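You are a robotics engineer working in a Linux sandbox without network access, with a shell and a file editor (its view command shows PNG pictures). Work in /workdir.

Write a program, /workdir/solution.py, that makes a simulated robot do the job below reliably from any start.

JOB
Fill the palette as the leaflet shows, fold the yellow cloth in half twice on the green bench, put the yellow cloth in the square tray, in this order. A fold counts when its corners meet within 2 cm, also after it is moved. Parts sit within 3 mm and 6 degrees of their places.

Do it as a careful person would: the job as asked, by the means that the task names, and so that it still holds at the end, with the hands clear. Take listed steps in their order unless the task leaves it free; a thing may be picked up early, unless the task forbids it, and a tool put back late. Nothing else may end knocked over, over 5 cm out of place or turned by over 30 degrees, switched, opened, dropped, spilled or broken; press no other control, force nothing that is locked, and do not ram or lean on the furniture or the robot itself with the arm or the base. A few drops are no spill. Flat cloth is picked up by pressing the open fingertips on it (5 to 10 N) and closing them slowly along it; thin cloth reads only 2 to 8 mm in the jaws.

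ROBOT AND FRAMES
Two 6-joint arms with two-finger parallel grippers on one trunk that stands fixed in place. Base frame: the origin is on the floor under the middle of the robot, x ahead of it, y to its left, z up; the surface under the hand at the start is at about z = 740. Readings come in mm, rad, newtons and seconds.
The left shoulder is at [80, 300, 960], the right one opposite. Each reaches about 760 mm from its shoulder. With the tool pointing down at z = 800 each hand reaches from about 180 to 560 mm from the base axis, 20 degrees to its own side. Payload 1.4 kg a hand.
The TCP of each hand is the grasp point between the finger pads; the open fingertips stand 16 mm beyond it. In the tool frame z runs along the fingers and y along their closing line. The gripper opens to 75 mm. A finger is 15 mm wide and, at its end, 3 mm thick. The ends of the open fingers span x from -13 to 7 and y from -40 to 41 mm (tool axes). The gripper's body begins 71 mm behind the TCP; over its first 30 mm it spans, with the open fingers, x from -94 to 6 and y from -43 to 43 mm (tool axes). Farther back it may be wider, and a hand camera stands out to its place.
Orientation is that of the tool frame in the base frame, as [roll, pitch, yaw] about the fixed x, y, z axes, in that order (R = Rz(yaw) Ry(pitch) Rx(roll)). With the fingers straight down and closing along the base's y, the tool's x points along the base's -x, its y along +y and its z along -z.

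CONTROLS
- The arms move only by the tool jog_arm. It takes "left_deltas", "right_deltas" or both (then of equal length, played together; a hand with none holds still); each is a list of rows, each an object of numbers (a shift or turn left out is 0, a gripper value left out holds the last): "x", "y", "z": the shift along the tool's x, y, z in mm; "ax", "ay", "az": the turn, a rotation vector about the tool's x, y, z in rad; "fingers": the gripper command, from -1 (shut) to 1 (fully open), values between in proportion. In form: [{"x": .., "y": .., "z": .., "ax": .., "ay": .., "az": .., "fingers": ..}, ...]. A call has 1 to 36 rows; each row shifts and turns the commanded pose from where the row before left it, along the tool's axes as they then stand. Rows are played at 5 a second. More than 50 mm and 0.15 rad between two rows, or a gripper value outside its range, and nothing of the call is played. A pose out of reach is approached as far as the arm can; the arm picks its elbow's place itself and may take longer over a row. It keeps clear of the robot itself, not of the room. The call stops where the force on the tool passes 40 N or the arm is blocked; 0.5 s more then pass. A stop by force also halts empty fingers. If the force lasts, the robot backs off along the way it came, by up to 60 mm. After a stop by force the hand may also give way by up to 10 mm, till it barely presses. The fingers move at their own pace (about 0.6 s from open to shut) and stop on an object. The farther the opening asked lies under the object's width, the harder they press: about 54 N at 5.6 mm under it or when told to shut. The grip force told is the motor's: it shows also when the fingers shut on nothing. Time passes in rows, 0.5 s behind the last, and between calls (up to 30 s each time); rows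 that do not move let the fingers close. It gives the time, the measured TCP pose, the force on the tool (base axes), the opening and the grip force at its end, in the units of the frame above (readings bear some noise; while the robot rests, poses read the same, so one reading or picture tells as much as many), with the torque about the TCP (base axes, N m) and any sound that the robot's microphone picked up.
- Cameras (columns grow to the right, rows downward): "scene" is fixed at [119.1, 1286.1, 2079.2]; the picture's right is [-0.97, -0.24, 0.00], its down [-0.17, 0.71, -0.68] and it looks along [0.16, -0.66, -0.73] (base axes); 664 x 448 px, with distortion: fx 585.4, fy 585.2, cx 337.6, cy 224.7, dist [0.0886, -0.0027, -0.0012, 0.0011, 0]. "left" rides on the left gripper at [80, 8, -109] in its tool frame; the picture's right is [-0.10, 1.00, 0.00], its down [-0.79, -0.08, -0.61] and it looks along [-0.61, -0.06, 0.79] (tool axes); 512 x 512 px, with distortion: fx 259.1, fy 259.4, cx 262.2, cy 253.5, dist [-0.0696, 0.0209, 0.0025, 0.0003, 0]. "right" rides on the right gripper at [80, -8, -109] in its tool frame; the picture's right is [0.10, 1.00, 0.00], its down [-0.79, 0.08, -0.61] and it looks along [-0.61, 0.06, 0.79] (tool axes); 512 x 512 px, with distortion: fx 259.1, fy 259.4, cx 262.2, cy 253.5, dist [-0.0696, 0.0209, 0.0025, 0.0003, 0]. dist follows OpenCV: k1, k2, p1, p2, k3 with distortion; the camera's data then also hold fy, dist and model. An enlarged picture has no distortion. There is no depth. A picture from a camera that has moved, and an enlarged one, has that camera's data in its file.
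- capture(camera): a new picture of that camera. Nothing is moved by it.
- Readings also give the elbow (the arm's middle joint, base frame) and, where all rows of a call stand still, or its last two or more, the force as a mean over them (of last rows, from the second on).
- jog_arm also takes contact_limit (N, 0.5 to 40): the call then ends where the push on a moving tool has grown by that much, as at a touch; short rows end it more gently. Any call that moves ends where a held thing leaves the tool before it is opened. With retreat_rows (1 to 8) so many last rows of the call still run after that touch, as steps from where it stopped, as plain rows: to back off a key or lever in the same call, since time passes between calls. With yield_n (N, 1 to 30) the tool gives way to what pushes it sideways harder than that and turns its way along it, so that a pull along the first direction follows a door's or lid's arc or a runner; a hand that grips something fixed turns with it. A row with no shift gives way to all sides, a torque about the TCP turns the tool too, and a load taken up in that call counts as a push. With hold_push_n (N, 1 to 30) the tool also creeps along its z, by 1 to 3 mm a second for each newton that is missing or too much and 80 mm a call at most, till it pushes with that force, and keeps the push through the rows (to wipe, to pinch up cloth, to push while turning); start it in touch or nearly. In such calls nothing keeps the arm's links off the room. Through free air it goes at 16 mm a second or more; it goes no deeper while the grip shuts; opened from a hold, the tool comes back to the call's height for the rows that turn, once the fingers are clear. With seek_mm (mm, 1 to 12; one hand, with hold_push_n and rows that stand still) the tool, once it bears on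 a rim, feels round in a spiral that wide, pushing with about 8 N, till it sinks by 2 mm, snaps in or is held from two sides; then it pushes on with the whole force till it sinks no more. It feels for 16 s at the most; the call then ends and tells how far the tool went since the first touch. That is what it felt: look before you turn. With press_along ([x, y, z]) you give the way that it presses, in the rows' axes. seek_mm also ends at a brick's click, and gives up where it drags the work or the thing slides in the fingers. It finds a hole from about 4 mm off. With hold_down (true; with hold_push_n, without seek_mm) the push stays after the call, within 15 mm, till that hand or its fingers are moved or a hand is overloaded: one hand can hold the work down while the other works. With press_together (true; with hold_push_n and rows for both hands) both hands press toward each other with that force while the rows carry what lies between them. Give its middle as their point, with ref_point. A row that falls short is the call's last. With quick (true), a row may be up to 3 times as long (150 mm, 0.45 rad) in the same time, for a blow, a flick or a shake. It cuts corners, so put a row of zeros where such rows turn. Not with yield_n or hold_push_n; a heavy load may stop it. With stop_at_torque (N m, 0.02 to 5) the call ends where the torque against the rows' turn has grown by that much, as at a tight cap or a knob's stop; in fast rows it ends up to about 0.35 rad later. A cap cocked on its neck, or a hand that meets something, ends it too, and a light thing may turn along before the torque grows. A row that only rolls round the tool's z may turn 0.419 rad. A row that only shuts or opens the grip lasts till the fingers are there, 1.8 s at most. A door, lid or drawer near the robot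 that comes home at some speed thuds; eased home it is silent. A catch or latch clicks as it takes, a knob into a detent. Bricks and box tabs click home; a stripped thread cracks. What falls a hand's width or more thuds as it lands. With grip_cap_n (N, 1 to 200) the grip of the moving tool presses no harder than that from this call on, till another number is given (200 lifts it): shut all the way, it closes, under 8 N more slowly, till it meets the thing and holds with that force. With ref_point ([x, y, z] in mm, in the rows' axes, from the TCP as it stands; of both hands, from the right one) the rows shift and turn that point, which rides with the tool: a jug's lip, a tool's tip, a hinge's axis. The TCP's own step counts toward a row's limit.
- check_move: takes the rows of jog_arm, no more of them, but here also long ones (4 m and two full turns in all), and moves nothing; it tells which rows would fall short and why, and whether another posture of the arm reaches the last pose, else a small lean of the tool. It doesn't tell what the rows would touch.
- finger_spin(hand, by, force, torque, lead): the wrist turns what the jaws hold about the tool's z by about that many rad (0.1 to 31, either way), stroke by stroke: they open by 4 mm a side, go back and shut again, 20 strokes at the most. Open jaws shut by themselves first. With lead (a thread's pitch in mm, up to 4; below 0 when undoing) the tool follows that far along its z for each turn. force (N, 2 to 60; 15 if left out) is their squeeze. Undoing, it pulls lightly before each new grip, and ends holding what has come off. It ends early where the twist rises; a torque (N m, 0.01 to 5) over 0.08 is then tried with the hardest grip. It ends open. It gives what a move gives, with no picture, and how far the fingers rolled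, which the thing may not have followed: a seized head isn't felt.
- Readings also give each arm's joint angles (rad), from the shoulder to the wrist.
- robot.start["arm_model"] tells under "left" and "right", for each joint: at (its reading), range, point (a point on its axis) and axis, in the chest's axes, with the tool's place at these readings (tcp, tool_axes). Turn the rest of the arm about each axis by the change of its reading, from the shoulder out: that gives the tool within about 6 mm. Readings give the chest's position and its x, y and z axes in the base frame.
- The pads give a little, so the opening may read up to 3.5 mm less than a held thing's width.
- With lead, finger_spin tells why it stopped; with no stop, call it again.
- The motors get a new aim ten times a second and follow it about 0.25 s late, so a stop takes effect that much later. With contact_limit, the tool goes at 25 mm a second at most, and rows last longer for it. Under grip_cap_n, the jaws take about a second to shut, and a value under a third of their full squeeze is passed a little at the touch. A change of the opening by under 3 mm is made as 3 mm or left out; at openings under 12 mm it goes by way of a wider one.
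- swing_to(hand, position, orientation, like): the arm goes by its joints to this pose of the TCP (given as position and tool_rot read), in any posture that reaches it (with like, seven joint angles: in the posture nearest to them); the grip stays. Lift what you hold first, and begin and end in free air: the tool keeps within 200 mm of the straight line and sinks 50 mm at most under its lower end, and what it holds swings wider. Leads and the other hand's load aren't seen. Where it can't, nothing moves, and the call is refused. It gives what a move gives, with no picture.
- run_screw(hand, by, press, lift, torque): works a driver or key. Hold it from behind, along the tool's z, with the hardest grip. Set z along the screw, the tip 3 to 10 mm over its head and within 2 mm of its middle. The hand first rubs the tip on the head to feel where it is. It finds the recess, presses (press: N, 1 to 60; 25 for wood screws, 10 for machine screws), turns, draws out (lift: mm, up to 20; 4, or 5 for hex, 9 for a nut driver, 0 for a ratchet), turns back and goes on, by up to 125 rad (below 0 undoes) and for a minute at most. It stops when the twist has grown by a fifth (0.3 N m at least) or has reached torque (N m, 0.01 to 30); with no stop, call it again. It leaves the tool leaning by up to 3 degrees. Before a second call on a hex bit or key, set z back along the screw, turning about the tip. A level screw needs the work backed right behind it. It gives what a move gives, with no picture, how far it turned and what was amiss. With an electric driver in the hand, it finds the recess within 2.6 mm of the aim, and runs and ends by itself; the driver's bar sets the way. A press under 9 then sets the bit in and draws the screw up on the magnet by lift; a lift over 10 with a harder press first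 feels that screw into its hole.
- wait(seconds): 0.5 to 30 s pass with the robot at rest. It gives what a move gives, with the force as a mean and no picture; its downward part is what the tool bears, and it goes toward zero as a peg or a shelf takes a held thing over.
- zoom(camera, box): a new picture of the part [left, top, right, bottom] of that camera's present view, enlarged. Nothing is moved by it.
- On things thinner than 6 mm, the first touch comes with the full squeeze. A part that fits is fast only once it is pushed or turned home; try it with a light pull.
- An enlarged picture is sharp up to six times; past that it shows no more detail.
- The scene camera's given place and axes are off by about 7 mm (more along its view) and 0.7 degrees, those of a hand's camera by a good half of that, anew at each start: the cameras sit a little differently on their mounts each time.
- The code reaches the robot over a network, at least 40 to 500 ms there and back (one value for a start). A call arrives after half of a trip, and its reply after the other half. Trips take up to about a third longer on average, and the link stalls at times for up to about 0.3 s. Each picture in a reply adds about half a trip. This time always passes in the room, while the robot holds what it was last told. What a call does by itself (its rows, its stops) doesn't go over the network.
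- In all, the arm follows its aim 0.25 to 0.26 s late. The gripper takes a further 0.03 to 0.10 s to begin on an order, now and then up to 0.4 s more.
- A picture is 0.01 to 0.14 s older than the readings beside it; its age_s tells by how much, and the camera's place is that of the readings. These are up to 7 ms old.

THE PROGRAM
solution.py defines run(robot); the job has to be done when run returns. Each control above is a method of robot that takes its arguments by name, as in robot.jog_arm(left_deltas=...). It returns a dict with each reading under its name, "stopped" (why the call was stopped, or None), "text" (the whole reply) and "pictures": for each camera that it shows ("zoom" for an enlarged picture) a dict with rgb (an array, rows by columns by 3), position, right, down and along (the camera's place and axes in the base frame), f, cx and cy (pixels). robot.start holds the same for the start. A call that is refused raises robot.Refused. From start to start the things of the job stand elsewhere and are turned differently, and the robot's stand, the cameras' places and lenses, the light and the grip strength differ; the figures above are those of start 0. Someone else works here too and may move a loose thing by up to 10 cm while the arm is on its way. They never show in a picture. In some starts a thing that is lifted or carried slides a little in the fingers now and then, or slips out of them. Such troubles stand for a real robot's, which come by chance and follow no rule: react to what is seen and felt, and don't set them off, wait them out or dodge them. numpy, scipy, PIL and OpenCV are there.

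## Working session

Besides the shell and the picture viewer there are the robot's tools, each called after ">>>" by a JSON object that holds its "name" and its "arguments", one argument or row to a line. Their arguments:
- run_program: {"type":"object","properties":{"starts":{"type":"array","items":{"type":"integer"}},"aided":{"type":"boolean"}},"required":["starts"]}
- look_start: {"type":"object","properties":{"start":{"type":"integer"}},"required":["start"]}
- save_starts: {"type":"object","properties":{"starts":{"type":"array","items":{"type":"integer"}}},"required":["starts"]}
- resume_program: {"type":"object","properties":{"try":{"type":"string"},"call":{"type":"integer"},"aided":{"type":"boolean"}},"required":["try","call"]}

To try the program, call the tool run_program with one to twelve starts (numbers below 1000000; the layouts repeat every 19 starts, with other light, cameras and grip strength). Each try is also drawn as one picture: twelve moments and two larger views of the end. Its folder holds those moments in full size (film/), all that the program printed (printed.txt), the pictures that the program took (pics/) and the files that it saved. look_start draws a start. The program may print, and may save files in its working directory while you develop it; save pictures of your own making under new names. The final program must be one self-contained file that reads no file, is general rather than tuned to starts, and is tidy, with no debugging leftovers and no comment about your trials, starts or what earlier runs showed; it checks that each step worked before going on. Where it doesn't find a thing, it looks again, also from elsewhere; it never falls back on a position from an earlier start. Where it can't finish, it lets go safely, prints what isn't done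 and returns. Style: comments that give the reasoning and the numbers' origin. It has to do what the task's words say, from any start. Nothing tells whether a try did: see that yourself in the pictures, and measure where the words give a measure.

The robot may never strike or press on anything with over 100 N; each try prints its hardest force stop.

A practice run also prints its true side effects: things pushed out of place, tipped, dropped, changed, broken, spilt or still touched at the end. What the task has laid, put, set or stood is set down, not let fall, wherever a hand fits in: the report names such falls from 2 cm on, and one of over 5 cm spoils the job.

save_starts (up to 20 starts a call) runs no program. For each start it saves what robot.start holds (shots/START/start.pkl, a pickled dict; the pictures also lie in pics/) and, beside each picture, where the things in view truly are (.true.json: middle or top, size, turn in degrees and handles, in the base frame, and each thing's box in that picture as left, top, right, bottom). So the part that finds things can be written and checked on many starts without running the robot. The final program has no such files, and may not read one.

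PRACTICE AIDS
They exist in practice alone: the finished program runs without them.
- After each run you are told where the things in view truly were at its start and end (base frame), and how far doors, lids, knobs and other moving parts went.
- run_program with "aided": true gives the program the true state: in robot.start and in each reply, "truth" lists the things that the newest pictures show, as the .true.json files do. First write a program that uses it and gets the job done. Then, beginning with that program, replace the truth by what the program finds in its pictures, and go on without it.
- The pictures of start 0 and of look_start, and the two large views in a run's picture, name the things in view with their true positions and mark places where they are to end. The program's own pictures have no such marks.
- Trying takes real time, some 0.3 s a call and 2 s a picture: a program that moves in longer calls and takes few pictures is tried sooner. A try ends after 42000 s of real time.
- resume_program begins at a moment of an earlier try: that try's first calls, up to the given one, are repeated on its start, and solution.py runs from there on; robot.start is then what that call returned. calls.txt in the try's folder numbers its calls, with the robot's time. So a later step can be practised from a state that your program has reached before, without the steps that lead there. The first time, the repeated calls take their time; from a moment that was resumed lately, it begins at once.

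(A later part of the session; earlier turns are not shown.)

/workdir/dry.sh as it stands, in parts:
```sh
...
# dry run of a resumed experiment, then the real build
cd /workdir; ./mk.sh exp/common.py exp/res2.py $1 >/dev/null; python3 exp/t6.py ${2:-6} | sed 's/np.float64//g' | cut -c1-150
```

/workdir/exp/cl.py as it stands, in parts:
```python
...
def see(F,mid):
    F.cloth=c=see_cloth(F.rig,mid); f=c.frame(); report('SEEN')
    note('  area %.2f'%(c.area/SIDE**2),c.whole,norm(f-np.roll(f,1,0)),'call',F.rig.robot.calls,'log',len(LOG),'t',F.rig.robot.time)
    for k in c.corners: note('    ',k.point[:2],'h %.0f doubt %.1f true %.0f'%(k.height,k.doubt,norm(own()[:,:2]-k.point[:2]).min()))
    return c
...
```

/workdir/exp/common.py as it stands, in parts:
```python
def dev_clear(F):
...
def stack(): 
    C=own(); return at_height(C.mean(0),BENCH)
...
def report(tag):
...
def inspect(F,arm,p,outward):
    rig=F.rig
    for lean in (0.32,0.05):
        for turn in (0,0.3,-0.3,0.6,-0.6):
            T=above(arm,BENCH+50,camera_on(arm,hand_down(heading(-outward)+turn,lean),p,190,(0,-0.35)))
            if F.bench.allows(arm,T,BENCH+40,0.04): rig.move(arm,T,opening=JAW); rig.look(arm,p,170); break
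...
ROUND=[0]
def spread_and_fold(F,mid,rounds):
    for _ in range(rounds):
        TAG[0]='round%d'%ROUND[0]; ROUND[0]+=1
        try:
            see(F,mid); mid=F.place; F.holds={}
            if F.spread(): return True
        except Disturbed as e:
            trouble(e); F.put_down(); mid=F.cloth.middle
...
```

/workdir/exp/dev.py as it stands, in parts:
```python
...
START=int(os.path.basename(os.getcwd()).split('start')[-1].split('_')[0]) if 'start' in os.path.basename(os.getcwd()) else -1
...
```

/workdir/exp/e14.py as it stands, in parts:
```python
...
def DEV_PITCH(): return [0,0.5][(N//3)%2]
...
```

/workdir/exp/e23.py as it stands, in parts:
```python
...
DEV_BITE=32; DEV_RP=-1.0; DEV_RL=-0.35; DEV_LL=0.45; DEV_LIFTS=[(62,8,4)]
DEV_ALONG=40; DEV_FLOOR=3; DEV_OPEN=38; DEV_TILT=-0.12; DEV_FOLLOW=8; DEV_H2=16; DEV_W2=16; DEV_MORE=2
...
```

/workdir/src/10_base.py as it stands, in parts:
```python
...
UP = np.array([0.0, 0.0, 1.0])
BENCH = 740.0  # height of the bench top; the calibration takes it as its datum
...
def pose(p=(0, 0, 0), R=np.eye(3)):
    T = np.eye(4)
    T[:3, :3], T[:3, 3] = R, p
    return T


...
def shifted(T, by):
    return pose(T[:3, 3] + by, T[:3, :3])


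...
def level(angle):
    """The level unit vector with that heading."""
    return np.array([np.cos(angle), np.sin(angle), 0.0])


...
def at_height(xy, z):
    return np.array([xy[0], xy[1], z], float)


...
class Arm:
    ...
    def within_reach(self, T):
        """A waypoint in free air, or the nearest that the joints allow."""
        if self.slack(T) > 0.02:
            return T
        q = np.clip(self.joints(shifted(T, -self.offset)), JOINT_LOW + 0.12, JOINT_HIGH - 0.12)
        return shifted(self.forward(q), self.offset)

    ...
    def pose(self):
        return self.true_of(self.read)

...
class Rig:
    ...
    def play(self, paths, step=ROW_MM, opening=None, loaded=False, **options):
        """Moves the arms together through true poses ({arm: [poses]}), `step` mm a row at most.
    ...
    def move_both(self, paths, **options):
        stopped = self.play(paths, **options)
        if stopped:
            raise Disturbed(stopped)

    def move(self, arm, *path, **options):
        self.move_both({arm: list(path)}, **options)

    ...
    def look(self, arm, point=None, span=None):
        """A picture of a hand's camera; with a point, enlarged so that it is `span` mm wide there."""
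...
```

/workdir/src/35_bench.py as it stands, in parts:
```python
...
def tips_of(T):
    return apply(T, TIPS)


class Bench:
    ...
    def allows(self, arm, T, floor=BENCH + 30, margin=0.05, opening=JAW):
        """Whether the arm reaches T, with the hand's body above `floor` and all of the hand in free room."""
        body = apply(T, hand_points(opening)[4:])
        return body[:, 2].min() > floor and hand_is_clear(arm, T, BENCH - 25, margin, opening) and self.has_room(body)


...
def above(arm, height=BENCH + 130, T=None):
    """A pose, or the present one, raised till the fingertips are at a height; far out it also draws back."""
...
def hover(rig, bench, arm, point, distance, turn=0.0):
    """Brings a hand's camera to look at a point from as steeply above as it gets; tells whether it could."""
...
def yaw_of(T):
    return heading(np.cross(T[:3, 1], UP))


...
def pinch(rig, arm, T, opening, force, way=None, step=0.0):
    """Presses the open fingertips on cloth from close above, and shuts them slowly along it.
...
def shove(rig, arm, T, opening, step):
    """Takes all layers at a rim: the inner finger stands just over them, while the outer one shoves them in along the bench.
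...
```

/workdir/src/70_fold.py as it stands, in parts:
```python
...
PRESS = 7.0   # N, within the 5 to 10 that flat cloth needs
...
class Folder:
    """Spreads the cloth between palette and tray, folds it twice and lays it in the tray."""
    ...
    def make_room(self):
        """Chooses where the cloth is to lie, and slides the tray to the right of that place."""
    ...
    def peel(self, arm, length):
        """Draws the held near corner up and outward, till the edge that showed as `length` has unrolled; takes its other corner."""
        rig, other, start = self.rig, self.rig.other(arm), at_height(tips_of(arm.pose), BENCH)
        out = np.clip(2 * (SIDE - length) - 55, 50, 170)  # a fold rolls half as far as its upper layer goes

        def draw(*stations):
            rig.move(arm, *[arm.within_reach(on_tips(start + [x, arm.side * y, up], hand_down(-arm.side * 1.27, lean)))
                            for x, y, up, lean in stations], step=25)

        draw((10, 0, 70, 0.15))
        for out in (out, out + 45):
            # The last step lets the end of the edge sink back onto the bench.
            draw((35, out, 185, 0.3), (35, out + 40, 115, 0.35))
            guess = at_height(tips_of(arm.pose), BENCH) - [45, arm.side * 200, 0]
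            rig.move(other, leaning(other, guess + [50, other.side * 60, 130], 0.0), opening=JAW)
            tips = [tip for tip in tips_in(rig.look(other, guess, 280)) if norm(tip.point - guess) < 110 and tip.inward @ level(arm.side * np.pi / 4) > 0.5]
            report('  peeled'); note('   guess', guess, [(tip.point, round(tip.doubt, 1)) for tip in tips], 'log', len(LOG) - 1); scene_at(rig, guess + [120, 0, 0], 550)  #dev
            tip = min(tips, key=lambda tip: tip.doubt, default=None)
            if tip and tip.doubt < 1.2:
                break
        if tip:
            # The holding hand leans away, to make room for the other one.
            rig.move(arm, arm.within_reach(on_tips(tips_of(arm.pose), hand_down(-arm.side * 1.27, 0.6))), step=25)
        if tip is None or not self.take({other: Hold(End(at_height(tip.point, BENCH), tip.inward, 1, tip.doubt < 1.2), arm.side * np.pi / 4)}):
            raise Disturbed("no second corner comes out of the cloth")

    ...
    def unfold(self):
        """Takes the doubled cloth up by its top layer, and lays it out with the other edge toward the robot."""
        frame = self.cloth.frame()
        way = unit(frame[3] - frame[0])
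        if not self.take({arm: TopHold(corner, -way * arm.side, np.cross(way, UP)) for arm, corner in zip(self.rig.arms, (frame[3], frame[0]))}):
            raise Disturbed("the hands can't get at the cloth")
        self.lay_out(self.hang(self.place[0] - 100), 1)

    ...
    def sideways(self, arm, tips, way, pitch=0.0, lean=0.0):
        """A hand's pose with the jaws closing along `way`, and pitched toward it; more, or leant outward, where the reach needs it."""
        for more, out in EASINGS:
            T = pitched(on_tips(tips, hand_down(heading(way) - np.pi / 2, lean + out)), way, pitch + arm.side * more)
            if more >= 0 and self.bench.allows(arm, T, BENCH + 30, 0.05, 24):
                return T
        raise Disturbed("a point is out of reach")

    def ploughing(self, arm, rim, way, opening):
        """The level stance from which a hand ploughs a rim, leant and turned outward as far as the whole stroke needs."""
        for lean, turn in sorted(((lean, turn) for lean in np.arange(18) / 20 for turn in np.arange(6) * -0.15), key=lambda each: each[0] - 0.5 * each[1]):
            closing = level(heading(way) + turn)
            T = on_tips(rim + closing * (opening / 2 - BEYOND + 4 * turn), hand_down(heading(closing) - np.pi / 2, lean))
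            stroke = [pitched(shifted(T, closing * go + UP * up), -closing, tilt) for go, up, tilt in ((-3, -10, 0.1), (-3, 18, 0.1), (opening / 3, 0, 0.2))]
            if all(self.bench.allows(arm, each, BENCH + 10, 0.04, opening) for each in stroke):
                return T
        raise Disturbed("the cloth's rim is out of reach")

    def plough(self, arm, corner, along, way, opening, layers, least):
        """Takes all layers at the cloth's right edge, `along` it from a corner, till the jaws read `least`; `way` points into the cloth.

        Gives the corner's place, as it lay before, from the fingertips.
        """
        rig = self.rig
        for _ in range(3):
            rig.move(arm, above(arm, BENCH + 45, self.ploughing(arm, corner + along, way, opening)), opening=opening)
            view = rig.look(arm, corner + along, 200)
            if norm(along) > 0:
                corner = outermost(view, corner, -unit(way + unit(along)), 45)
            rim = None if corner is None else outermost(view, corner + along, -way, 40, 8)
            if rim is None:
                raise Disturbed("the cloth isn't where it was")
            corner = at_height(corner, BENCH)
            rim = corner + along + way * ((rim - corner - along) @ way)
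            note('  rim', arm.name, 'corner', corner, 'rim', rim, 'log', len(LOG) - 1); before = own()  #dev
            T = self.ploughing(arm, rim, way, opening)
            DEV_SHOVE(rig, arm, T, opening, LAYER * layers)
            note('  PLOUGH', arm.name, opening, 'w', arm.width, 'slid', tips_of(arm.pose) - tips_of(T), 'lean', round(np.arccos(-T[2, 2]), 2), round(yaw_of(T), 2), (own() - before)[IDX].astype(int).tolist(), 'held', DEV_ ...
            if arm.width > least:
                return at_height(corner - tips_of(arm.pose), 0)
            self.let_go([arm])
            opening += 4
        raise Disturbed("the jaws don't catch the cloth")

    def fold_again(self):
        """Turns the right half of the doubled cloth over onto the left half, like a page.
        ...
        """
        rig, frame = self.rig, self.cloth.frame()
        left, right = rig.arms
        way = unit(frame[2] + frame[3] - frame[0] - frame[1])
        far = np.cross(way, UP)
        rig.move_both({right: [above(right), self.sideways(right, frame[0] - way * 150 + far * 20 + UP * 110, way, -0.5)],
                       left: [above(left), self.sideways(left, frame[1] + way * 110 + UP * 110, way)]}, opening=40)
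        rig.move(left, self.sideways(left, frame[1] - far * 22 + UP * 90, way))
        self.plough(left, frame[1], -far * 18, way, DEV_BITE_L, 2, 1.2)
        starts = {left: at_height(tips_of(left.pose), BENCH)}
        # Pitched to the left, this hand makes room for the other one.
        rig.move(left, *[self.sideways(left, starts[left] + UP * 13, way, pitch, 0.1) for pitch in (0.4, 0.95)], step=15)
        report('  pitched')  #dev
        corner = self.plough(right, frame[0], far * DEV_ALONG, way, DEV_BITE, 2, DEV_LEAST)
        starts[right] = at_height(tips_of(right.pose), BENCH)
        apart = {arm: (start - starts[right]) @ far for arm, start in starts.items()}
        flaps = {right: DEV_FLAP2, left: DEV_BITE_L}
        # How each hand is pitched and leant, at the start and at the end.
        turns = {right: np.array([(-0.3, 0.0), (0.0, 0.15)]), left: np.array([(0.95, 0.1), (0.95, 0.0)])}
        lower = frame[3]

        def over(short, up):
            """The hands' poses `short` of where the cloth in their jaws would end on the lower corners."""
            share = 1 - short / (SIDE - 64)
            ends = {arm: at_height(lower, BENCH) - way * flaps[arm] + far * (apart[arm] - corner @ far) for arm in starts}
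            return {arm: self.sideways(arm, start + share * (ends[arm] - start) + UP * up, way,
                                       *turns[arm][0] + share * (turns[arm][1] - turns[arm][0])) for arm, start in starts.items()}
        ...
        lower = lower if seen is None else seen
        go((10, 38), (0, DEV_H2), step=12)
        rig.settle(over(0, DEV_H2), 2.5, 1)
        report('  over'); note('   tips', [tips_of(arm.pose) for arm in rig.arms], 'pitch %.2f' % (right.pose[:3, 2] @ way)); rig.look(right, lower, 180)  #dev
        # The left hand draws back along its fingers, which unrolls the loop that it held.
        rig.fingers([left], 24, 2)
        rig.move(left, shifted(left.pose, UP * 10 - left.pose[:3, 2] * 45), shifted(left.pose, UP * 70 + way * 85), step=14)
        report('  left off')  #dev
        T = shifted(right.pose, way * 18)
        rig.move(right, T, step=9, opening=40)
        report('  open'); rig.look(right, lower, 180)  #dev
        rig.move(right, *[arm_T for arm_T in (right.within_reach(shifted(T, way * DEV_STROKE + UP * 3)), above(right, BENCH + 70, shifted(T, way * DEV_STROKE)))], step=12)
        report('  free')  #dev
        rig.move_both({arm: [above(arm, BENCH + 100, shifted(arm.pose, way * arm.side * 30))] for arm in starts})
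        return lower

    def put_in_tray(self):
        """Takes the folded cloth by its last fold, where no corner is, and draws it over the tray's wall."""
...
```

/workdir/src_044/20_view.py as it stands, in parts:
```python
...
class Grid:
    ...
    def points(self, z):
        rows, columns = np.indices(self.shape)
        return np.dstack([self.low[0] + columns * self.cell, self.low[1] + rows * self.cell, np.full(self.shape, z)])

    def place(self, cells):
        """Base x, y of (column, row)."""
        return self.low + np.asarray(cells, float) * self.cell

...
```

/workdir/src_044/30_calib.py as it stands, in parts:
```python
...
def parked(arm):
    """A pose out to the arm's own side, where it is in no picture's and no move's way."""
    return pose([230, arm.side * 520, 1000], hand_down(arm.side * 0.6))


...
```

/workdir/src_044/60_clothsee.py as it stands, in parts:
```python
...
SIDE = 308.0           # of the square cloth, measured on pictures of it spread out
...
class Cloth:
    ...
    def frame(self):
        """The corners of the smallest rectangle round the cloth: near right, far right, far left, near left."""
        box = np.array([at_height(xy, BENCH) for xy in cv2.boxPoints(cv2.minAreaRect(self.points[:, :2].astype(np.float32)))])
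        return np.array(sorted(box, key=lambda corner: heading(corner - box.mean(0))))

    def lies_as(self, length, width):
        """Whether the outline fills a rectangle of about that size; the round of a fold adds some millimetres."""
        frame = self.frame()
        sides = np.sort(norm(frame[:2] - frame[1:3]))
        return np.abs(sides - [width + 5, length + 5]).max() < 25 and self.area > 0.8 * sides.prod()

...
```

```bash
cd /workdir && sed -i 's/for out in (out, out + 45):/for out in (out, min(out + 50, 195)):/' src/70_fold.py && cat > exp/e30.py <<'E'
ORDER=[0,6,9,2,3,10,4,14,25,28,19,21]; N=ORDER.index(START) if START in ORDER else int(os.environ.get('N',0))
DEV_N=4.5; DEV_MU=0.55; DEV_BITE_L=28; DEV_BITE=36; DEV_ALONG=[30,42][N//2%2]; DEV_LEAST=3.1; DEV_FLAP2=32; DEV_H2=15; DEV_STROKE=[0,25,0][N//4]+25*(N>=10)
def DEV_LOOK(rig,arm): pass
def DEV_SHOVE(rig,arm,T,opening,thick):
    if N%2 or arm is rig.left: return shove(rig,arm,T,opening,thick+0.6)
    pinch(rig,arm,T,opening,PRESS+2,level(yaw_of(T)+np.pi/2),thick); rig.play({arm:[shifted(arm.pose,UP*12)]},step=10)
def main(rig,pal):
    LIMIT[:]=[rig.robot.time+800,4,time.time()-T0+3000]; F=Folder(rig,pal); L,R=rig.arms; I=lambda D:np.round(D).astype(int).tolist(); now=lambda:('call',rig.robot.calls,round(time.time()-T0))
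    TAG[0]='room'; F.make_room(); mid=F.bench.grid.points(BENCH)[F.bench.cloth].mean(0); dev_clear(F)
    for again in range(2):
        if not spread_and_fold(F,mid,5): print('not flat'); return
        TAG[0]='check1'; rig.move_both({a:[above(a,BENCH+80)] for a in rig.arms})
        for a in rig.arms: inspect(F,a,F.corners[a],level(np.pi-a.side*np.pi/4))
        mid=at_height([F.hem+80,F.place[1]],BENCH); c=see(F,mid); D=report('FOLD1'); print('rounds',ROUND[0],'fold1',I(D[:2]),*now())
        if D[1]<28 or again and D[1]<45: break
        if again: return
        TAG[0]='round_undo'; F.holds={}; F.unfold(); mid=F.place
    TAG[0]='fold2'; low=F.fold_again(); TAG[0]='stack'; rig.move(R,above(R),parked(R)); inspect(F,L,low,level(0.75*np.pi))
    c=see(F,low+[75,-75,0]); D=report('FOLD2'); print('fold2',I(D[-1]),c.lies_as(SIDE/2,SIDE/2),*now())
    if D[-1]>50: return
    TAG[0]='tray'; F.put_in_tray(); rig.move(R,above(R)); print('tray',I(report('TRAY')[-1]),*now())
    TAG[0]='intray'; hover(rig,F.bench,R,F.tray[:3,3],330); rig.look(R,F.tray[:3,3],300); inspect(F,R,stack(),level(0.75*np.pi))
E
./mk.sh exp/common.py exp/e30.py; time python3 exp/t5.py 044:6 044:4 2>&1 | sed 's/np.float64//g' | cut -c1-220
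```

```text
names ok
  pinch right slid [ 0.   0.1 -2. ] w 2 2 lean 0.63 yaw 74 held [25.  -9.7 24.4]
  pinch left slid [ 0.1 -0.  -2. ] w 2 2 lean 0.14 yaw -64 held [29.7  5.3 33.2]
  half 154 154 [13, 25]
  pinch left slid [-0. -0. -2.] w 2 2 lean 0.0 yaw -90 held [ 26.  -11.   38.1]
  pinch right slid [-0. -0. -2.] w 2 2 lean 0.07 yaw 90 held [-101.2   38.    45.3]
  half 132 132 [25, 25]
  pinch left slid [-0. -0. -2.] w 2 2 lean 0.0 yaw -90 held [ 26. -11.  38.]
  pinch right slid [ 0. -0. -2.] w 2 2 lean 0.28 yaw 90 held [11.9 38.1 35.8]
  half 132 132 [25, 25]
  pinch right slid [-0. -0. -2.] w 2 2 lean 0.0 yaw 90 held [26. 11. 38.]
  pinch left slid [-0.  -0.  -1.9] w 2 2 lean 0.14 yaw -90 held [-98.9 -37.9  52.2]
  half 132 132 [25, 25]
  pinch right slid [-0. -0. -2.] w 2 2 lean 0.0 yaw 90 held [26. 11. 38.]
  pinch left slid [-0. -0. -2.] w 2 2 lean 0.14 yaw -90 held [  9.1 -38.   37.1]
  half 132 132 [25, 25]
  pinch left slid [-0.  -0.1 -2. ] w 2 2 lean 0.14 yaw -84 held [-66.3   8.9  47.7]
  pinch right slid [ 0.1 -0.  -2. ] w 2 2 lean 0.0 yaw 96 held [10.5 10.7 38. ]
  half 132 132 [25, 25]
   tips [array([323. , 161.9, 746. ]), array([ 317., -102.,  746.])] floor [738, 738]
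  PLOUGH left 28 w 4 slid [ -1.3  17.  -29.1] lean 0.55 0.0 [[0, 0, 0]
  pinch right slid [-0. -0. -2.] w 2 2 lean 0.49 yaw 67 held [23.1 -3.6 28. ]
  pinch left slid [-0.  0. -2.] w 2 2 lean 0.0 yaw -17 held [29.3 10.7 36.1]
  half 154 154 [13, 25]
  pinch left slid [-0. -0. -2.] w 2 2 lean 0.0 yaw -90 held [ 25.  -10.9  38. ]
  pinch right slid [-0. -0. -2.] w 2 2 lean 0.14 yaw 90 held [-98.   37.9  52.2]
  half 132 132 [25, 25]
  pinch left slid [-0.   0.1 -2. ] w 2 2 lean 0.0 yaw -90 held [ 25. -11.  38.]
  pinch right slid [ 0.  0. -2.] w 2 2 lean 0.56 yaw 101 held [11.2 38.5 35.5]
  half 132 132 [25, 25]
  pinch right slid [-0.1  0.  -2.1] w 2 2 lean 0.0 yaw 90 held [25.  11.  38.1]
  pinch left slid [-0.   0.1 -2. ] w 2 2 lean 0.21 yaw -90 held [-95.1 -38.1  59. ]
  half 132 132 [25, 25]
  pinch right slid [-0.1  0.  -2. ] w 2 2 lean 0.0 yaw 90 held [25. 11. 38.]
  pinch left slid [-0.  0. -2.] w 2 2 lean 0.35 yaw -90 held [ 14.2 -38.   34.6]
  half 132 132 [25, 25]
  pinch left slid [ 0. -0. -2.] w 2 2 lean 0.21 yaw -84 held [-64.4   8.9  52.4]
  pinch right slid [-0.  -0.  -2.1] w 2 2 lean 0.0 yaw 96 held [10.6 10.7 38. ]
  half 132 132 [25, 25]
   tips [array([323. , 102.9, 746. ]), array([ 317. , -161.1,  745.9])] floor [738, 738]
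  PLOUGH left 28 w 4 slid [  3.8  22.4 -38.3] lean 0.65 -0.3 [[0, 0, 0
   room ok 14 {'gap': (99, 1), 'wrist': (591, 1), 'x': (314, 1)}
6 [439.  30. 740.] [ 337. -138.  745.] [ 371. -309.  745.] 193 -399 [451. 832. 862. 862. 862. 862.]
   clear ok 1 {}
   take ok 31 {'gap': (46, 24), 'wrist': (232, 20), 'x': (361, 24)}
   lay ok 20 {'gap': (38, 26), 'wrist': (228, 26), 'x': (361, 25)}
   lay- ok 9 {'wrist': (314, 44), 'x': (238, 44)}
   peel left 250 ok 76 {'wrist': (211, 82), 'x': (246, 91), 'gap': (51, 82)}
   peel left 195 ok 82 {'wrist': (207, 129), 'x': (241, 137), 'gap': (49, 129)}
   peel right 250 ok 73 {'wrist': (204, 178), 'x': (246, 185), 'gap': (55, 176)}
   peel right 195 ok 80 {'wrist': (204, 225), 'x': (246, 232), 'gap': (54, 223)}
True
   fold1 ok 72 {'wrist': (191, 261), 'x': (219, 247), 'gap': (65, 261)}
   unfold ok 52 {'gap': (67, 318), 'wrist': (186, 314), 'x': (256, 291)}
   fold2 Disturbed('a point is out of reach') [('fold_again', 2288), ('sideways', 2234)]
   pat ok 11 {'gap': (77, 351), 'wrist': (280, 351), 'x': (196, 352)}
   tray ok 37 {'gap': (99, 358), 'wrist': (323, 364), 'x': (255, 358)}
   intray ok 7 {'gap': (99, 385), 'wrist': (801, 386), 'x': (257, 389)}
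   home ok 13 {'gap': (99, 392), 'wrist': (816, 397), 'x': (293, 392)}
   room ok 13 {'wrist': (302, 1), 'x': (296, 1), 'gap': (99, 1)}
4 [439. -29. 740.] [ 307. -306.  745.] [ 371. -368.  745.] 163 -504 [790. 784. 817. 862. 664. 634.]
   clear ok 1 {'gap': (99, 7), 'wrist': (768, 7), 'x': (999, 7)}
   take ok 27 {'gap': (73, 20), 'wrist': (214, 20), 'x': (274, 24)}
   lay ok 20 {'gap': (37, 26), 'wrist': (203, 26), 'x': (279, 25)}
   lay- ok 9 {'wrist': (267, 41), 'x': (238, 43)}
   peel left 250 ok 72 {'wrist': (204, 85), 'x': (246, 91), 'gap': (55, 82)}
   peel left 195 ok 76 {'wrist': (244, 129), 'x': (241, 137), 'gap': (82, 129)}
   peel right 250 ok 74 {'wrist': (198, 176), 'x': (246, 185), 'gap': (52, 176)}
   peel right 195 ok 79 {'wrist': (206, 223), 'x': (241, 231), 'gap': (57, 223)}
True
   fold1 ok 72 {'wrist': (192, 255), 'x': (219, 250), 'gap': (82, 260)}
   unfold ok 51 {'gap': (74, 291), 'wrist': (197, 317), 'x': (259, 291)}
   fold2 Disturbed('a point is out of reach') [('fold_again', 2288), ('sideways', 2234)]
   pat ok 11 {'wrist': (291, 351), 'x': (183, 352), 'gap': (99, 351)}
   tray ok 36 {'gap': (99, 358), 'wrist': (301, 364), 'x': (253, 358)}
   intray ok 7 {'gap': (99, 383), 'wrist': (857, 384), 'x': (257, 387)}
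   home ok 12 {'gap': (99, 390), 'wrist': (882, 390), 'x': (293, 390)}
real	0m29.383s
user	0m27.337s
sys	0m2.173s
```

```bash
cd /workdir && python3 - <<'E'
p='src/70_fold.py'; s=open(p).read()
s=s.replace("starts[left] + UP * 13, way, pitch, 0.1) for pitch in (0.4, 0.95)]","starts[left] + UP * 16, way, pitch, 0.1) for pitch in (0.45, 0.9)]")
s=s.replace("left: np.array([(0.95, 0.1), (0.95, 0.0)])","left: np.array([(0.9, 0.1), (0.85, 0.0)])")
s=s.replace("if more >= 0 and self.bench.allows(arm, T, BENCH + 30, 0.05, 24):","if more >= 0 and self.bench.allows(arm, T, BENCH + 27, 0.05, 24):")
open(p,'w').write(s)
E
cat exp/fake.py; ./mk.sh exp/common.py exp/e30.py; SHOW=25 python3 exp/t5.py 044:6:30 044:4:-29 2>&1 | sed 's/np.float64//g' | cut -c1-220
```

```text
"kinematic stand-in for the robot, with a drawn flat cloth; catches crashes and reach problems offline"
import sys,os,pickle,numpy as np,cv2
from scipy.spatial.transform import Rotation
class Refused(Exception): pass
class Fake:
    Refused=Refused
    def __init__(s,n,G):
        s.G=G; s.start=pickle.load(open(f'/workdir/shots/{n}/start.pkl','rb')); s.t=0; s.T={}; s.w={}; s.mount={}; s.poly=None; s.shut=2.0; s.rig=None
        for a in ('left','right'):
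            s.T[a]=G['pose'](s.start[a+'_position'],Rotation.from_euler('xyz',s.start[a+'_tool_rot']).as_matrix()); s.w[a]=75.
            s.mount[a]=G['inverse'](s.T[a])@G['camera_pose'](s.start['pictures'][a])
    def reply(s):
        r=dict(time=s.t,stopped=None,text='',pictures={})
        for a in s.T:
            r[a+'_position']=s.T[a][:3,3].round(1).tolist(); r[a+'_tool_rot']=Rotation.from_matrix(s.T[a][:3,:3]).as_euler('xyz').tolist(); r[a+'_gripper_width']=s.w[a]; r[a+'_ft_force']=[0,0,0]
        return r
    def wait(s,seconds): s.t+=seconds; return s.reply()
    def jog_arm(s,left_deltas=None,right_deltas=None,**k):
        G=s.G
        if left_deltas and right_deltas: assert len(left_deltas)==len(right_deltas)
        for i in range(len(left_deltas or right_deltas)):
            if i and getattr(s,'watch',None): s.watch()
            for a,r in [(a,rows[i]) for a,rows in (('left',left_deltas),('right',right_deltas)) if rows]:
                p=[r.get(c,0) for c in 'xyz']; v=[r.get('a'+c,0) for c in 'xyz']; q=3 if k.get('quick') else 1; assert np.linalg.norm(p)<=50*q and np.linalg.norm(v)<=.15*q
                s.T[a]=s.T[a]@G['pose'](p,G['rot'](v))
                if 'fingers' in r: s.w[a]=max(s.shut,(r['fingers']+1)/2*75)
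        s.t+=0.2*len(left_deltas or right_deltas)+.9; return s.reply()
    def capture(s,camera):
        G=s.G; p=dict(s.start['pictures'][camera]); 
        if camera!='scene':
            C=s.T[camera]@s.mount[camera]; p.update(position=C[:3,3],right=C[:3,0],down=C[:3,1],along=C[:3,2])
            arm=getattr(s.rig,camera); img=np.zeros((512,512,3),'u1'); img[:]=np.array([130,150,125])/arm.white_balance
            if s.poly is not None:
                P=np.vstack([np.linspace(a,b,30) for a,b in zip(s.poly,np.roll(s.poly,-1,0))]); loc=G['apply'](G['inverse'](arm.true_of(s.T[camera])@arm.mount),P)
                cv2.fillPoly(img,[arm.lens.pixels(loc).clip(-3000,3000).round().astype('i4')],[int(x) for x in (np.array([220,180,40])/arm.white_balance).clip(0,255)])
            p['rgb']=img
        s.t+=.3; return dict(pictures={camera:p},stopped=None,text='')
    def zoom(s,camera,box):
        p=s.capture(camera)['pictures'][camera]; return dict(pictures={'zoom':p},stopped=None,text='')
names ok
  PLOUGH left 28 w 4 slid [ -1.3  17.  -29.1] lean 0.55 0.0 [[0, 0, 0]
  PLOUGH right 36 w 4 slid [-0.  16.1 -3.7] lean 0.0 0.0 [[0, 0, 0], [
   room ok 14 {'gap': (99, 1), 'wrist': (591, 1), 'x': (314, 1)}
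6 [439.  30. 740.] [ 337. -138.  745.] [ 371. -309.  745.] 193 -399 [451. 832. 862. 862. 862. 862.]
      33 14 [(array([421., -99., 756.]), array([  8., -44., -76.])), (array([ 314., -112.,  770.]), array([-84.,  50., -68.]))]
      34 10 [(array([421., -99., 756.]), array([  8., -44., -68.])), (array([ 314., -112.,  750.]), array([-84.,  50., -68.]))]
      34 13 [(array([421., -99., 756.]), array([  8., -40., -68.])), (array([ 314., -112.,  745.]), array([-84.,  50., -68.]))]
      34 13 [(array([421., -99., 756.]), array([  8., -30., -60.])), (array([ 313., -114.,  742.]), array([-84.,  50., -68.]))]
      34 13 [(array([421., -99., 756.]), array([  8., -26., -48.])), (array([ 312., -116.,  738.]), array([-96.,  44., -68.]))]
      35 4 [(array([421., -99., 756.]), array([  4., -26., -48.])), (array([ 316., -104.,  730.]), array([-96.,  44., -68.]))]
      35 4 [(array([421., -99., 756.]), array([  4., -26., -48.])), (array([ 316., -102.,  730.]), array([-96.,  44., -68.]))]
      35 4 [(array([421., -99., 756.]), array([  4., -26., -52.])), (array([ 316., -100.,  730.]), array([-96.,  44., -68.]))]
      36 4 [(array([421., -99., 756.]), array([  4., -26., -48.])), (array([ 314., -102.,  729.]), array([-96.,  44., -68.]))]
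      36 4 [(array([421., -99., 756.]), array([  4., -26., -48.])), (array([ 314., -101.,  729.]), array([-96.,  44., -68.]))]
      37 4 [(array([421., -99., 756.]), array([  4., -26., -48.])), (array([314., -98., 729.]), array([-96.,  44., -68.]))]
      37 3 [(array([421., -99., 756.]), array([  4., -26., -48.])), (array([314., -96., 728.]), array([-96.,  44., -68.]))]
      38 3 [(array([421., -99., 756.]), array([  4., -26., -48.])), (array([314., -96., 728.]), array([-96.,  44., -68.]))]
      40 11 [(array([421., -97., 760.]), array([  8., -44., -68.])), (array([314., -94., 747.]), array([-88.,  44., -72.]))]
      40 13 [(array([421., -95., 764.]), array([  8., -44., -68.])), (array([314., -92., 757.]), array([-88.,  44., -68.]))]
      40 19 [(array([421., -93., 768.]), array([  4., -44., -68.])), (array([314., -90., 768.]), array([-96.,  44., -68.]))]
      40 18 [(array([421., -85., 779.]), array([  4., -44., -68.])), (array([314., -82., 779.]), array([-96.,  44., -68.]))]
      40 17 [(array([421., -77., 791.]), array([  4., -44., -68.])), (array([314., -74., 791.]), array([-96.,  44., -68.]))]
      43 16 [(array([421., -53., 813.]), array([  8., -44., -68.])), (array([314., -51., 813.]), array([-96.,  44., -68.]))]
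      43 15 [(array([421., -37., 824.]), array([  8., -44., -68.])), (array([314., -36., 824.]), array([-96.,  44., -68.]))]
      43 14 [(array([421., -22., 835.]), array([  8., -44., -68.])), (array([314., -21., 835.]), array([-96.,  44., -68.]))]
      43 13 [(array([421.,  -4., 838.]), array([  8., -44., -68.])), (array([314.,  -4., 838.]), array([-96.,  44., -68.]))]
      43 12 [(array([421.,  13., 842.]), array([  8., -44., -68.])), (array([314.,  13., 842.]), array([-96.,  44., -68.]))]
      43 12 [(array([421.,  31., 845.]), array([  8., -44., -68.])), (array([314.,  30., 845.]), array([-96.,  44., -68.]))]
      43 12 [(array([421.,  46., 843.]), array([  8., -44., -72.])), (array([314.,  45., 843.]), array([-96.,  44., -68.]))]
      43 12 [(array([421.,  62., 842.]), array([  8., -44., -72.])), (array([314.,  60., 842.]), array([-96.,  44., -68.]))]
      43 13 [(array([421.,  78., 840.]), array([  8., -44., -72.])), (array([314.,  76., 840.]), array([-96.,  44., -68.]))]
      43 13 [(array([421.,  92., 830.]), array([  8., -44., -76.])), (array([314.,  89., 830.]), array([-96.,  44., -68.]))]
      43 14 [(array([421., 106., 820.]), array([  8., -44., -76.])), (array([314., 103., 820.]), array([-96.,  44., -68.]))]
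      43 14 [(array([421., 112., 810.]), array([  8., -44., -76.])), (array([314., 109., 810.]), array([-96.,  44., -68.]))]
      46 15 [(array([421., 127., 793.]), array([  8., -44., -76.])), (array([314., 124., 793.]), array([-96.,  44., -68.]))]
      46 15 [(array([421., 136., 785.]), array([  8., -44., -76.])), (array([314., 133., 785.]), array([-96.,  44., -68.]))]
      46 16 [(array([421., 146., 778.]), array([  8., -44., -76.])), (array([314., 142., 778.]), array([-96.,  44., -68.]))]
      46 16 [(array([421., 149., 770.]), array([  8., -44., -76.])), (array([314., 145., 770.]), array([-96.,  44., -68.]))]
      46 17 [(array([421., 153., 763.]), array([  8., -44., -80.])), (array([314., 149., 763.]), array([-96.,  44., -68.]))]
      49 17 [(array([421., 156., 755.]), array([  8., -44., -80.])), (array([314., 152., 755.]), array([-96.,  44., -68.]))]
      50 17 [(array([421., 164., 765.]), array([  8., -44., -68.])), (array([314., 152., 755.]), array([-96.,  44., -68.]))]
      50 18 [(array([421., 173., 775.]), array([  8., -36., -52.])), (array([314., 152., 755.]), array([-96.,  44., -68.]))]
      50 19 [(array([421., 181., 785.]), array([  8., -32., -40.])), (array([314., 152., 755.]), array([-96.,  44., -68.]))]
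      50 20 [(array([421., 190., 795.]), array([  8., -28., -28.])), (array([314., 152., 755.]), array([-96.,  44., -68.]))]
      50 25 [(array([421., 200., 801.]), array([  8., -24., -20.])), (array([314., 152., 755.]), array([-96.,  44., -68.]))]
   fold2 Disturbed('a pose is out of reach') [('fold_again', 2325), ('move', 313), ('move_both', 308), ('play', 277)]
   tray ok 42 {'gap': (56, 51), 'wrist': (268, 51), 'x': (261, 66)}
   intray ok 7 {'gap': (99, 78), 'wrist': (801, 79), 'x': (257, 82)}
   home ok 13 {'gap': (99, 85), 'wrist': (816, 90), 'x': (293, 85)}
   room ok 13 {'wrist': (302, 1), 'x': (296, 1), 'gap': (99, 1)}
4 [439. -29. 740.] [ 307. -306.  745.] [ 371. -368.  745.] 163 -504 [790. 784. 817. 862. 664. 634.]
      33 13 [(array([ 428., -155.,  756.]), array([  8., -44., -68.])), (array([ 326., -172.,  768.]), array([-84.,  50., -68.]))]
      34 12 [(array([ 428., -155.,  756.]), array([  8., -30., -60.])), (array([ 326., -172.,  744.]), array([-84.,  50., -68.]))]
      35 10 [(array([ 428., -155.,  756.]), array([  8., -26., -52.])), (array([ 326., -172.,  738.]), array([-84.,  50., -68.]))]
      35 10 [(array([ 428., -155.,  756.]), array([  8., -26., -52.])), (array([ 326., -172.,  738.]), array([-84.,  50., -68.]))]
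      35 10 [(array([ 428., -155.,  756.]), array([  8., -26., -52.])), (array([ 326., -172.,  738.]), array([-84.,  50., -68.]))]
      35 10 [(array([ 428., -155.,  756.]), array([  8., -26., -52.])), (array([ 326., -172.,  738.]), array([-84.,  50., -68.]))]
      35 10 [(array([ 428., -155.,  756.]), array([  8., -26., -52.])), (array([ 326., -172.,  738.]), array([-84.,  50., -68.]))]
      35 10 [(array([ 428., -155.,  756.]), array([  8., -26., -52.])), (array([ 326., -172.,  738.]), array([-84.,  50., -68.]))]
      36 10 [(array([ 428., -155.,  756.]), array([  8., -26., -52.])), (array([ 326., -172.,  738.]), array([-84.,  50., -68.]))]
      36 10 [(array([ 428., -155.,  756.]), array([  8., -26., -52.])), (array([ 326., -172.,  738.]), array([-84.,  50., -68.]))]
      36 11 [(array([ 428., -155.,  756.]), array([  8., -26., -52.])), (array([ 326., -170.,  738.]), array([-84.,  48., -68.]))]
      36 11 [(array([ 428., -155.,  756.]), array([  8., -26., -48.])), (array([ 326., -168.,  738.]), array([-84.,  46., -68.]))]
      36 11 [(array([ 428., -155.,  756.]), array([  0., -26., -48.])), (array([ 326., -166.,  738.]), array([-96.,  44., -68.]))]
      36 11 [(array([ 428., -155.,  756.]), array([  8., -44., -68.])), (array([ 326., -164.,  738.]), array([-88.,  44., -84.]))]
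      36 11 [(array([ 428., -155.,  756.]), array([  8., -44., -68.])), (array([ 326., -161.,  738.]), array([-88.,  44., -84.]))]
      36 11 [(array([ 428., -155.,  756.]), array([  8., -44., -68.])), (array([ 326., -159.,  738.]), array([-88.,  44., -80.]))]
      36 12 [(array([ 428., -155.,  756.]), array([  8., -44., -68.])), (array([ 326., -156.,  738.]), array([-88.,  44., -80.]))]
      36 10 [(array([ 428., -155.,  756.]), array([  8., -44., -68.])), (array([ 326., -154.,  739.]), array([-88.,  44., -80.]))]
      36 8 [(array([ 428., -155.,  756.]), array([  8., -44., -68.])), (array([ 326., -152.,  739.]), array([-88.,  44., -80.]))]  PLOUGH left 28 w 4 slid [  3.8  22.4 -38.5] lean 0.65 -0.3 [[0, 0, 0
  PLOUGH right 36 w 4 slid [ 0.4 19.9 10.8] lean 0.0 0.0 [[0, 0, 0], [

      37 7 [(array([ 428., -155.,  756.]), array([  8., -44., -68.])), (array([ 326., -152.,  745.]), array([-88.,  44., -72.]))]
      38 12 [(array([ 428., -152.,  762.]), array([  8., -44., -68.])), (array([ 326., -149.,  759.]), array([-84.,  44., -68.]))]
      38 18 [(array([ 428., -149.,  768.]), array([  8., -44., -68.])), (array([ 326., -146.,  768.]), array([-84.,  44., -68.]))]
      38 18 [(array([ 428., -141.,  779.]), array([  8., -44., -68.])), (array([ 326., -138.,  779.]), array([-88.,  44., -68.]))]
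      38 17 [(array([ 428., -133.,  791.]), array([  8., -44., -68.])), (array([ 326., -131.,  791.]), array([-88.,  44., -68.]))]
      41 15 [(array([ 428., -110.,  813.]), array([  8., -44., -68.])), (array([ 326., -108.,  813.]), array([-88.,  44., -68.]))]
      41 15 [(array([428., -94., 824.]), array([  8., -44., -68.])), (array([326., -93., 824.]), array([-88.,  44., -68.]))]
      41 14 [(array([428., -79., 835.]), array([  4., -44., -68.])), (array([326., -78., 835.]), array([-96.,  44., -68.]))]
      41 13 [(array([428., -62., 838.]), array([  4., -44., -68.])), (array([326., -61., 838.]), array([-96.,  44., -68.]))]
      41 12 [(array([428., -45., 842.]), array([  8., -44., -68.])), (array([326., -45., 842.]), array([-96.,  44., -68.]))]
      41 11 [(array([428., -27., 845.]), array([  8., -44., -68.])), (array([326., -28., 845.]), array([-96.,  44., -68.]))]
      41 10 [(array([428., -12., 843.]), array([  8., -44., -72.])), (array([326., -13., 843.]), array([-96.,  44., -68.]))]
      41 9 [(array([428.,   3., 842.]), array([  8., -44., -72.])), (array([326.,   2., 842.]), array([-96.,  44., -68.]))]
      41 9 [(array([428.,  19., 840.]), array([  8., -44., -72.])), (array([326.,  17., 840.]), array([-96.,  44., -68.]))]
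      41 9 [(array([428.,  33., 830.]), array([  8., -44., -72.])), (array([326.,  30., 830.]), array([-96.,  44., -68.]))]
      41 9 [(array([428.,  47., 820.]), array([  8., -44., -76.])), (array([326.,  44., 820.]), array([-96.,  44., -68.]))]
      41 9 [(array([428.,  53., 810.]), array([  8., -44., -76.])), (array([326.,  50., 810.]), array([-96.,  44., -68.]))]
      44 10 [(array([428.,  68., 793.]), array([  8., -44., -76.])), (array([326.,  65., 793.]), array([-96.,  44., -68.]))]
      44 10 [(array([428.,  77., 785.]), array([  8., -44., -76.])), (array([326.,  73., 785.]), array([-96.,  44., -68.]))]
      44 11 [(array([428.,  86., 778.]), array([  8., -44., -76.])), (array([326.,  82., 778.]), array([-96.,  44., -68.]))]
      44 11 [(array([428.,  89., 770.]), array([  8., -44., -76.])), (array([326.,  85., 770.]), array([-96.,  44., -68.]))]
      44 11 [(array([428.,  93., 763.]), array([  8., -44., -80.])), (array([326.,  89., 763.]), array([-96.,  44., -68.]))]
      47 12 [(array([428.,  96., 755.]), array([  8., -44., -80.])), (array([326.,  92., 755.]), array([-96.,  44., -68.]))]
      48 11 [(array([428., 104., 765.]), array([  8., -44., -68.])), (array([326.,  92., 755.]), array([-96.,  44., -68.]))]
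      48 13 [(array([428., 113., 775.]), array([  8., -36., -52.])), (array([326.,  92., 755.]), array([-96.,  44., -68.]))]
      48 14 [(array([428., 121., 785.]), array([  8., -32., -40.])), (array([326.,  92., 755.]), array([-96.,  44., -68.]))]
      48 16 [(array([428., 130., 795.]), array([  8., -28., -28.])), (array([326.,  92., 755.]), array([-96.,  44., -68.]))]
      48 21 [(array([428., 140., 801.]), array([  8., -24., -20.])), (array([326.,  92., 755.]), array([-96.,  44., -68.]))]
      52 21 [(array([428., 181., 825.]), array([  8., -16.,  12.])), (array([326., 118., 756.]), array([-96.,  44., -68.]))]
      52 17 [(array([428., 181., 825.]), array([  8., -16.,   4.])), (array([326., 127., 757.]), array([-96.,  44., -68.]))]
      52 13 [(array([428., 181., 825.]), array([  8., -20.,  -8.])), (array([326., 135., 758.]), array([-96.,  44., -68.]))]
      52 16 [(array([428., 181., 825.]), array([  8., -20.,  -8.])), (array([326., 135., 768.]), array([-96.,  44., -68.]))]
      52 20 [(array([428., 181., 825.]), array([  8., -24., -20.])), (array([326., 135., 779.]), array([-96.,  44., -68.]))]
      52 23 [(array([428., 181., 825.]), array([  8., -28., -28.])), (array([326., 135., 789.]), array([-96.,  44., -68.]))]
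   fold2 ok 63 {'gap': (7, 37), 'wrist': (183, 36), 'x': (212, 47)}
   tray ok 37 {'wrist': (295, 55), 'x': (263, 69), 'gap': (99, 55)}
   intray ok 7 {'gap': (99, 79), 'wrist': (857, 80), 'x': (257, 83)}
   home ok 12 {'gap': (99, 86), 'wrist': (882, 86), 'x': (293, 86)}
```

```bash
cd /workdir && python3 - <<'E'
p='src/70_fold.py'; s=open(p).read()
s=s.replace("self.plough(left, frame[1], -far * 18, way, DEV_BITE_L, 2, 1.2)","self.plough(left, frame[1], -far * 15, way, DEV_BITE_L, 2, 1.2)")
s=s.replace("starts = {left: at_height(tips_of(left.pose), BENCH)}","starts = {left: at_height(tips_of(left.pose), BENCH) + way * 8}")
s=s.replace("starts[left] + UP * 16, way, pitch, 0.1) for pitch in (0.45, 0.9)]","starts[left] + UP * 16, way, pitch, lean) for pitch, lean in ((0.45, 0.25), (0.9, 0.0))]")
s=s.replace("turns = {right: np.array([(-0.3, 0.0), (0.0, 0.15)]), left: np.array([(0.9, 0.1), (0.85, 0.0)])}","turns = {right: np.array([(-0.3, 0.05), (DEV_PITCH, 0.1)]), left: np.array([(0.9, 0.0), (0.8, 0.0)])}")
s=s.replace("T = shifted(right.pose, way * 18)\n","T = right.within_reach(shifted(right.pose, right.pose[:3, 1] * 18))\n")
s=s.replace("def ploughing(self, arm, rim, way, opening):","def ploughing(self, arm, rim, way, opening, least_turn):")
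s=s.replace("for turn in np.arange(6) * -0.15)","for turn in np.arange(least_turn, 6) * -0.15)")
s=s.replace("def plough(self, arm, corner, along, way, opening, layers, least):","def plough(self, arm, corner, along, way, opening, layers, least, turn=0):")
s=s.replace("self.ploughing(arm, corner + along, way, opening))","self.ploughing(arm, corner + along, way, opening, turn))")
s=s.replace("T = self.ploughing(arm, rim, way, opening)","T = self.ploughing(arm, rim, way, opening, turn)")
s=s.replace("far * DEV_ALONG, way, DEV_BITE, 2, DEV_LEAST)","far * DEV_ALONG, way, DEV_BITE, 2, DEV_LEAST, 1)")
open(p,'w').write(s)
p='exp/e30.py'; s=open(p).read()
s=s.replace("DEV_ALONG=[30,42][N//2%2]","DEV_ALONG=[26,38][N//2%2]").replace("DEV_STROKE=[0,25,0][N//4]+25*(N>=10)","DEV_STROKE=[0,0,25][N//4]; DEV_PITCH=[-0.6,-0.3,-0.45][N//4]")
open(p,'w').write(s)
E
./mk.sh exp/common.py exp/e30.py; SHOW=12 python3 exp/t5.py 044:6:30 044:4:-29 044:14:50 044:9:50:0.1 044:2:50:-0.1 2>&1 | sed 's/np.float64//g' | cut -c1-200
```

```text
names ok
  PLOUGH left 28 w 4 slid [ -1.3  17.1 -29.3] lean 0.55 0.0 [[0, 0, 0]
  PLOUGH right 36 w 4 slid [ 2.5 15.9 -3.5] lean 0.0 -0.15 [[0, 0, 0],
  PLOUGH left 28 w 4 slid [  5.7  21.6 -38.1] lean 0.6 -0.45 [[0, 0, 0
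  PLOUGH right 36 w 4 slid [ 3.3 19.6 10.7] lean 0.0 -0.15 [[0, 0, 0],
  PLOUGH left 28 w 4 slid [ -1.1  16.4 -26.4] lean 0.45 0.0 [[0, 0, 0]
  PLOUGH right 36 w 4 slid [ 2.4 16.1 -5.2] lean 0.0 -0.15 [[0, 0, 0],
  PLOUGH left 28 w 4 slid [  1.4  16.4 -27.6] lean 0.4 -0.2 [[0, 0, 0]
  PLOUGH right 36 w 4 slid [ 1.  20.  11.1] lean 0.0 -0.05 [[0, 0, 0],
  PLOUGH left 28 w 4 slid [  0.   16.3 -26. ] lean 0.45 -0.1 [[0, 0, 0
  PLOUGH right 36 w 4 slid [ 4.1 15.7 -3.9] lean 0.0 -0.25 [[0, 0, 0],
   room ok 14 {'gap': (99, 1), 'wrist': (591, 1), 'x': (314, 1)}
6 [439.  30. 740.] [ 337. -138.  745.] [ 371. -309.  745.] 193 -399 [451. 832. 862. 862. 862. 862.]
   fold2 ok 63 {'gap': (23, 35), 'wrist': (222, 35), 'x': (201, 49)}
   tray ok 37 {'gap': (99, 57), 'wrist': (323, 62), 'x': (261, 71)}
   intray ok 7 {'gap': (99, 83), 'wrist': (801, 84), 'x': (257, 87)}
   home ok 13 {'gap': (99, 90), 'wrist': (816, 95), 'x': (293, 90)}
   room ok 13 {'wrist': (302, 1), 'x': (296, 1), 'gap': (99, 1)}
4 [439. -29. 740.] [ 307. -306.  745.] [ 371. -368.  745.] 163 -504 [790. 784. 817. 862. 664. 634.]
   fold2 ok 61 {'gap': (25, 44), 'wrist': (206, 36), 'x': (217, 49)}
   tray ok 36 {'wrist': (301, 60), 'x': (263, 69), 'gap': (99, 55)}
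   intray ok 7 {'gap': (99, 79), 'wrist': (857, 80), 'x': (257, 83)}
   home ok 12 {'gap': (99, 86), 'wrist': (882, 86), 'x': (293, 86)}
   room ok 12 {'wrist': (373, 1), 'x': (345, 4), 'gap': (99, 1)}
14 [439.  50. 740.] [ 352. -210.  745.] [ 371. -286.  745.] 193 -351 [451. 451. 862. 862. 862. 862.]
   fold2 ok 61 {'gap': (17, 35), 'wrist': (203, 35), 'x': (216, 51)}
   tray ok 39 {'wrist': (312, 62), 'x': (261, 72), 'gap': (99, 57)}
   intray ok 7 {'gap': (99, 83), 'wrist': (778, 84), 'x': (259, 87)}
   home ok 12 {'gap': (99, 90), 'wrist': (803, 90), 'x': (299, 90)}
   room ok 11 {'wrist': (353, 1), 'x': (357, 1), 'gap': (99, 1)}
9 [439.  30. 740.] [ 394. -240.  745.] [ 371. -309.  745.] 241 -402 [451. 862. 862. 862. 862. 862.]
   fold2 ok 60 {'gap': (23, 36), 'wrist': (214, 36), 'x': (208, 47)}
   tray ok 37 {'gap': (99, 55), 'wrist': (322, 60), 'x': (267, 71)}
   intray ok 7 {'gap': (99, 79), 'wrist': (811, 80), 'x': (256, 83)}
   home ok 12 {'gap': (99, 86), 'wrist': (835, 86), 'x': (292, 86)}
   room ok 13 {'gap': (99, 1), 'wrist': (586, 1), 'x': (318, 1)}
2 [439.  30. 740.] [ 328. -216.  745.] [ 371. -309.  745.] 190 -399 [451. 814. 862. 862. 823. 712.]
   fold2 ok 62 {'gap': (18, 35), 'wrist': (219, 35), 'x': (201, 34)}
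   tray ok 37 {'gap': (99, 57), 'wrist': (316, 62), 'x': (250, 71)}
   intray ok 7 {'gap': (99, 83), 'wrist': (797, 84), 'x': (257, 87)}
   home ok 12 {'gap': (99, 90), 'wrist': (824, 90), 'x': (293, 90)}
```

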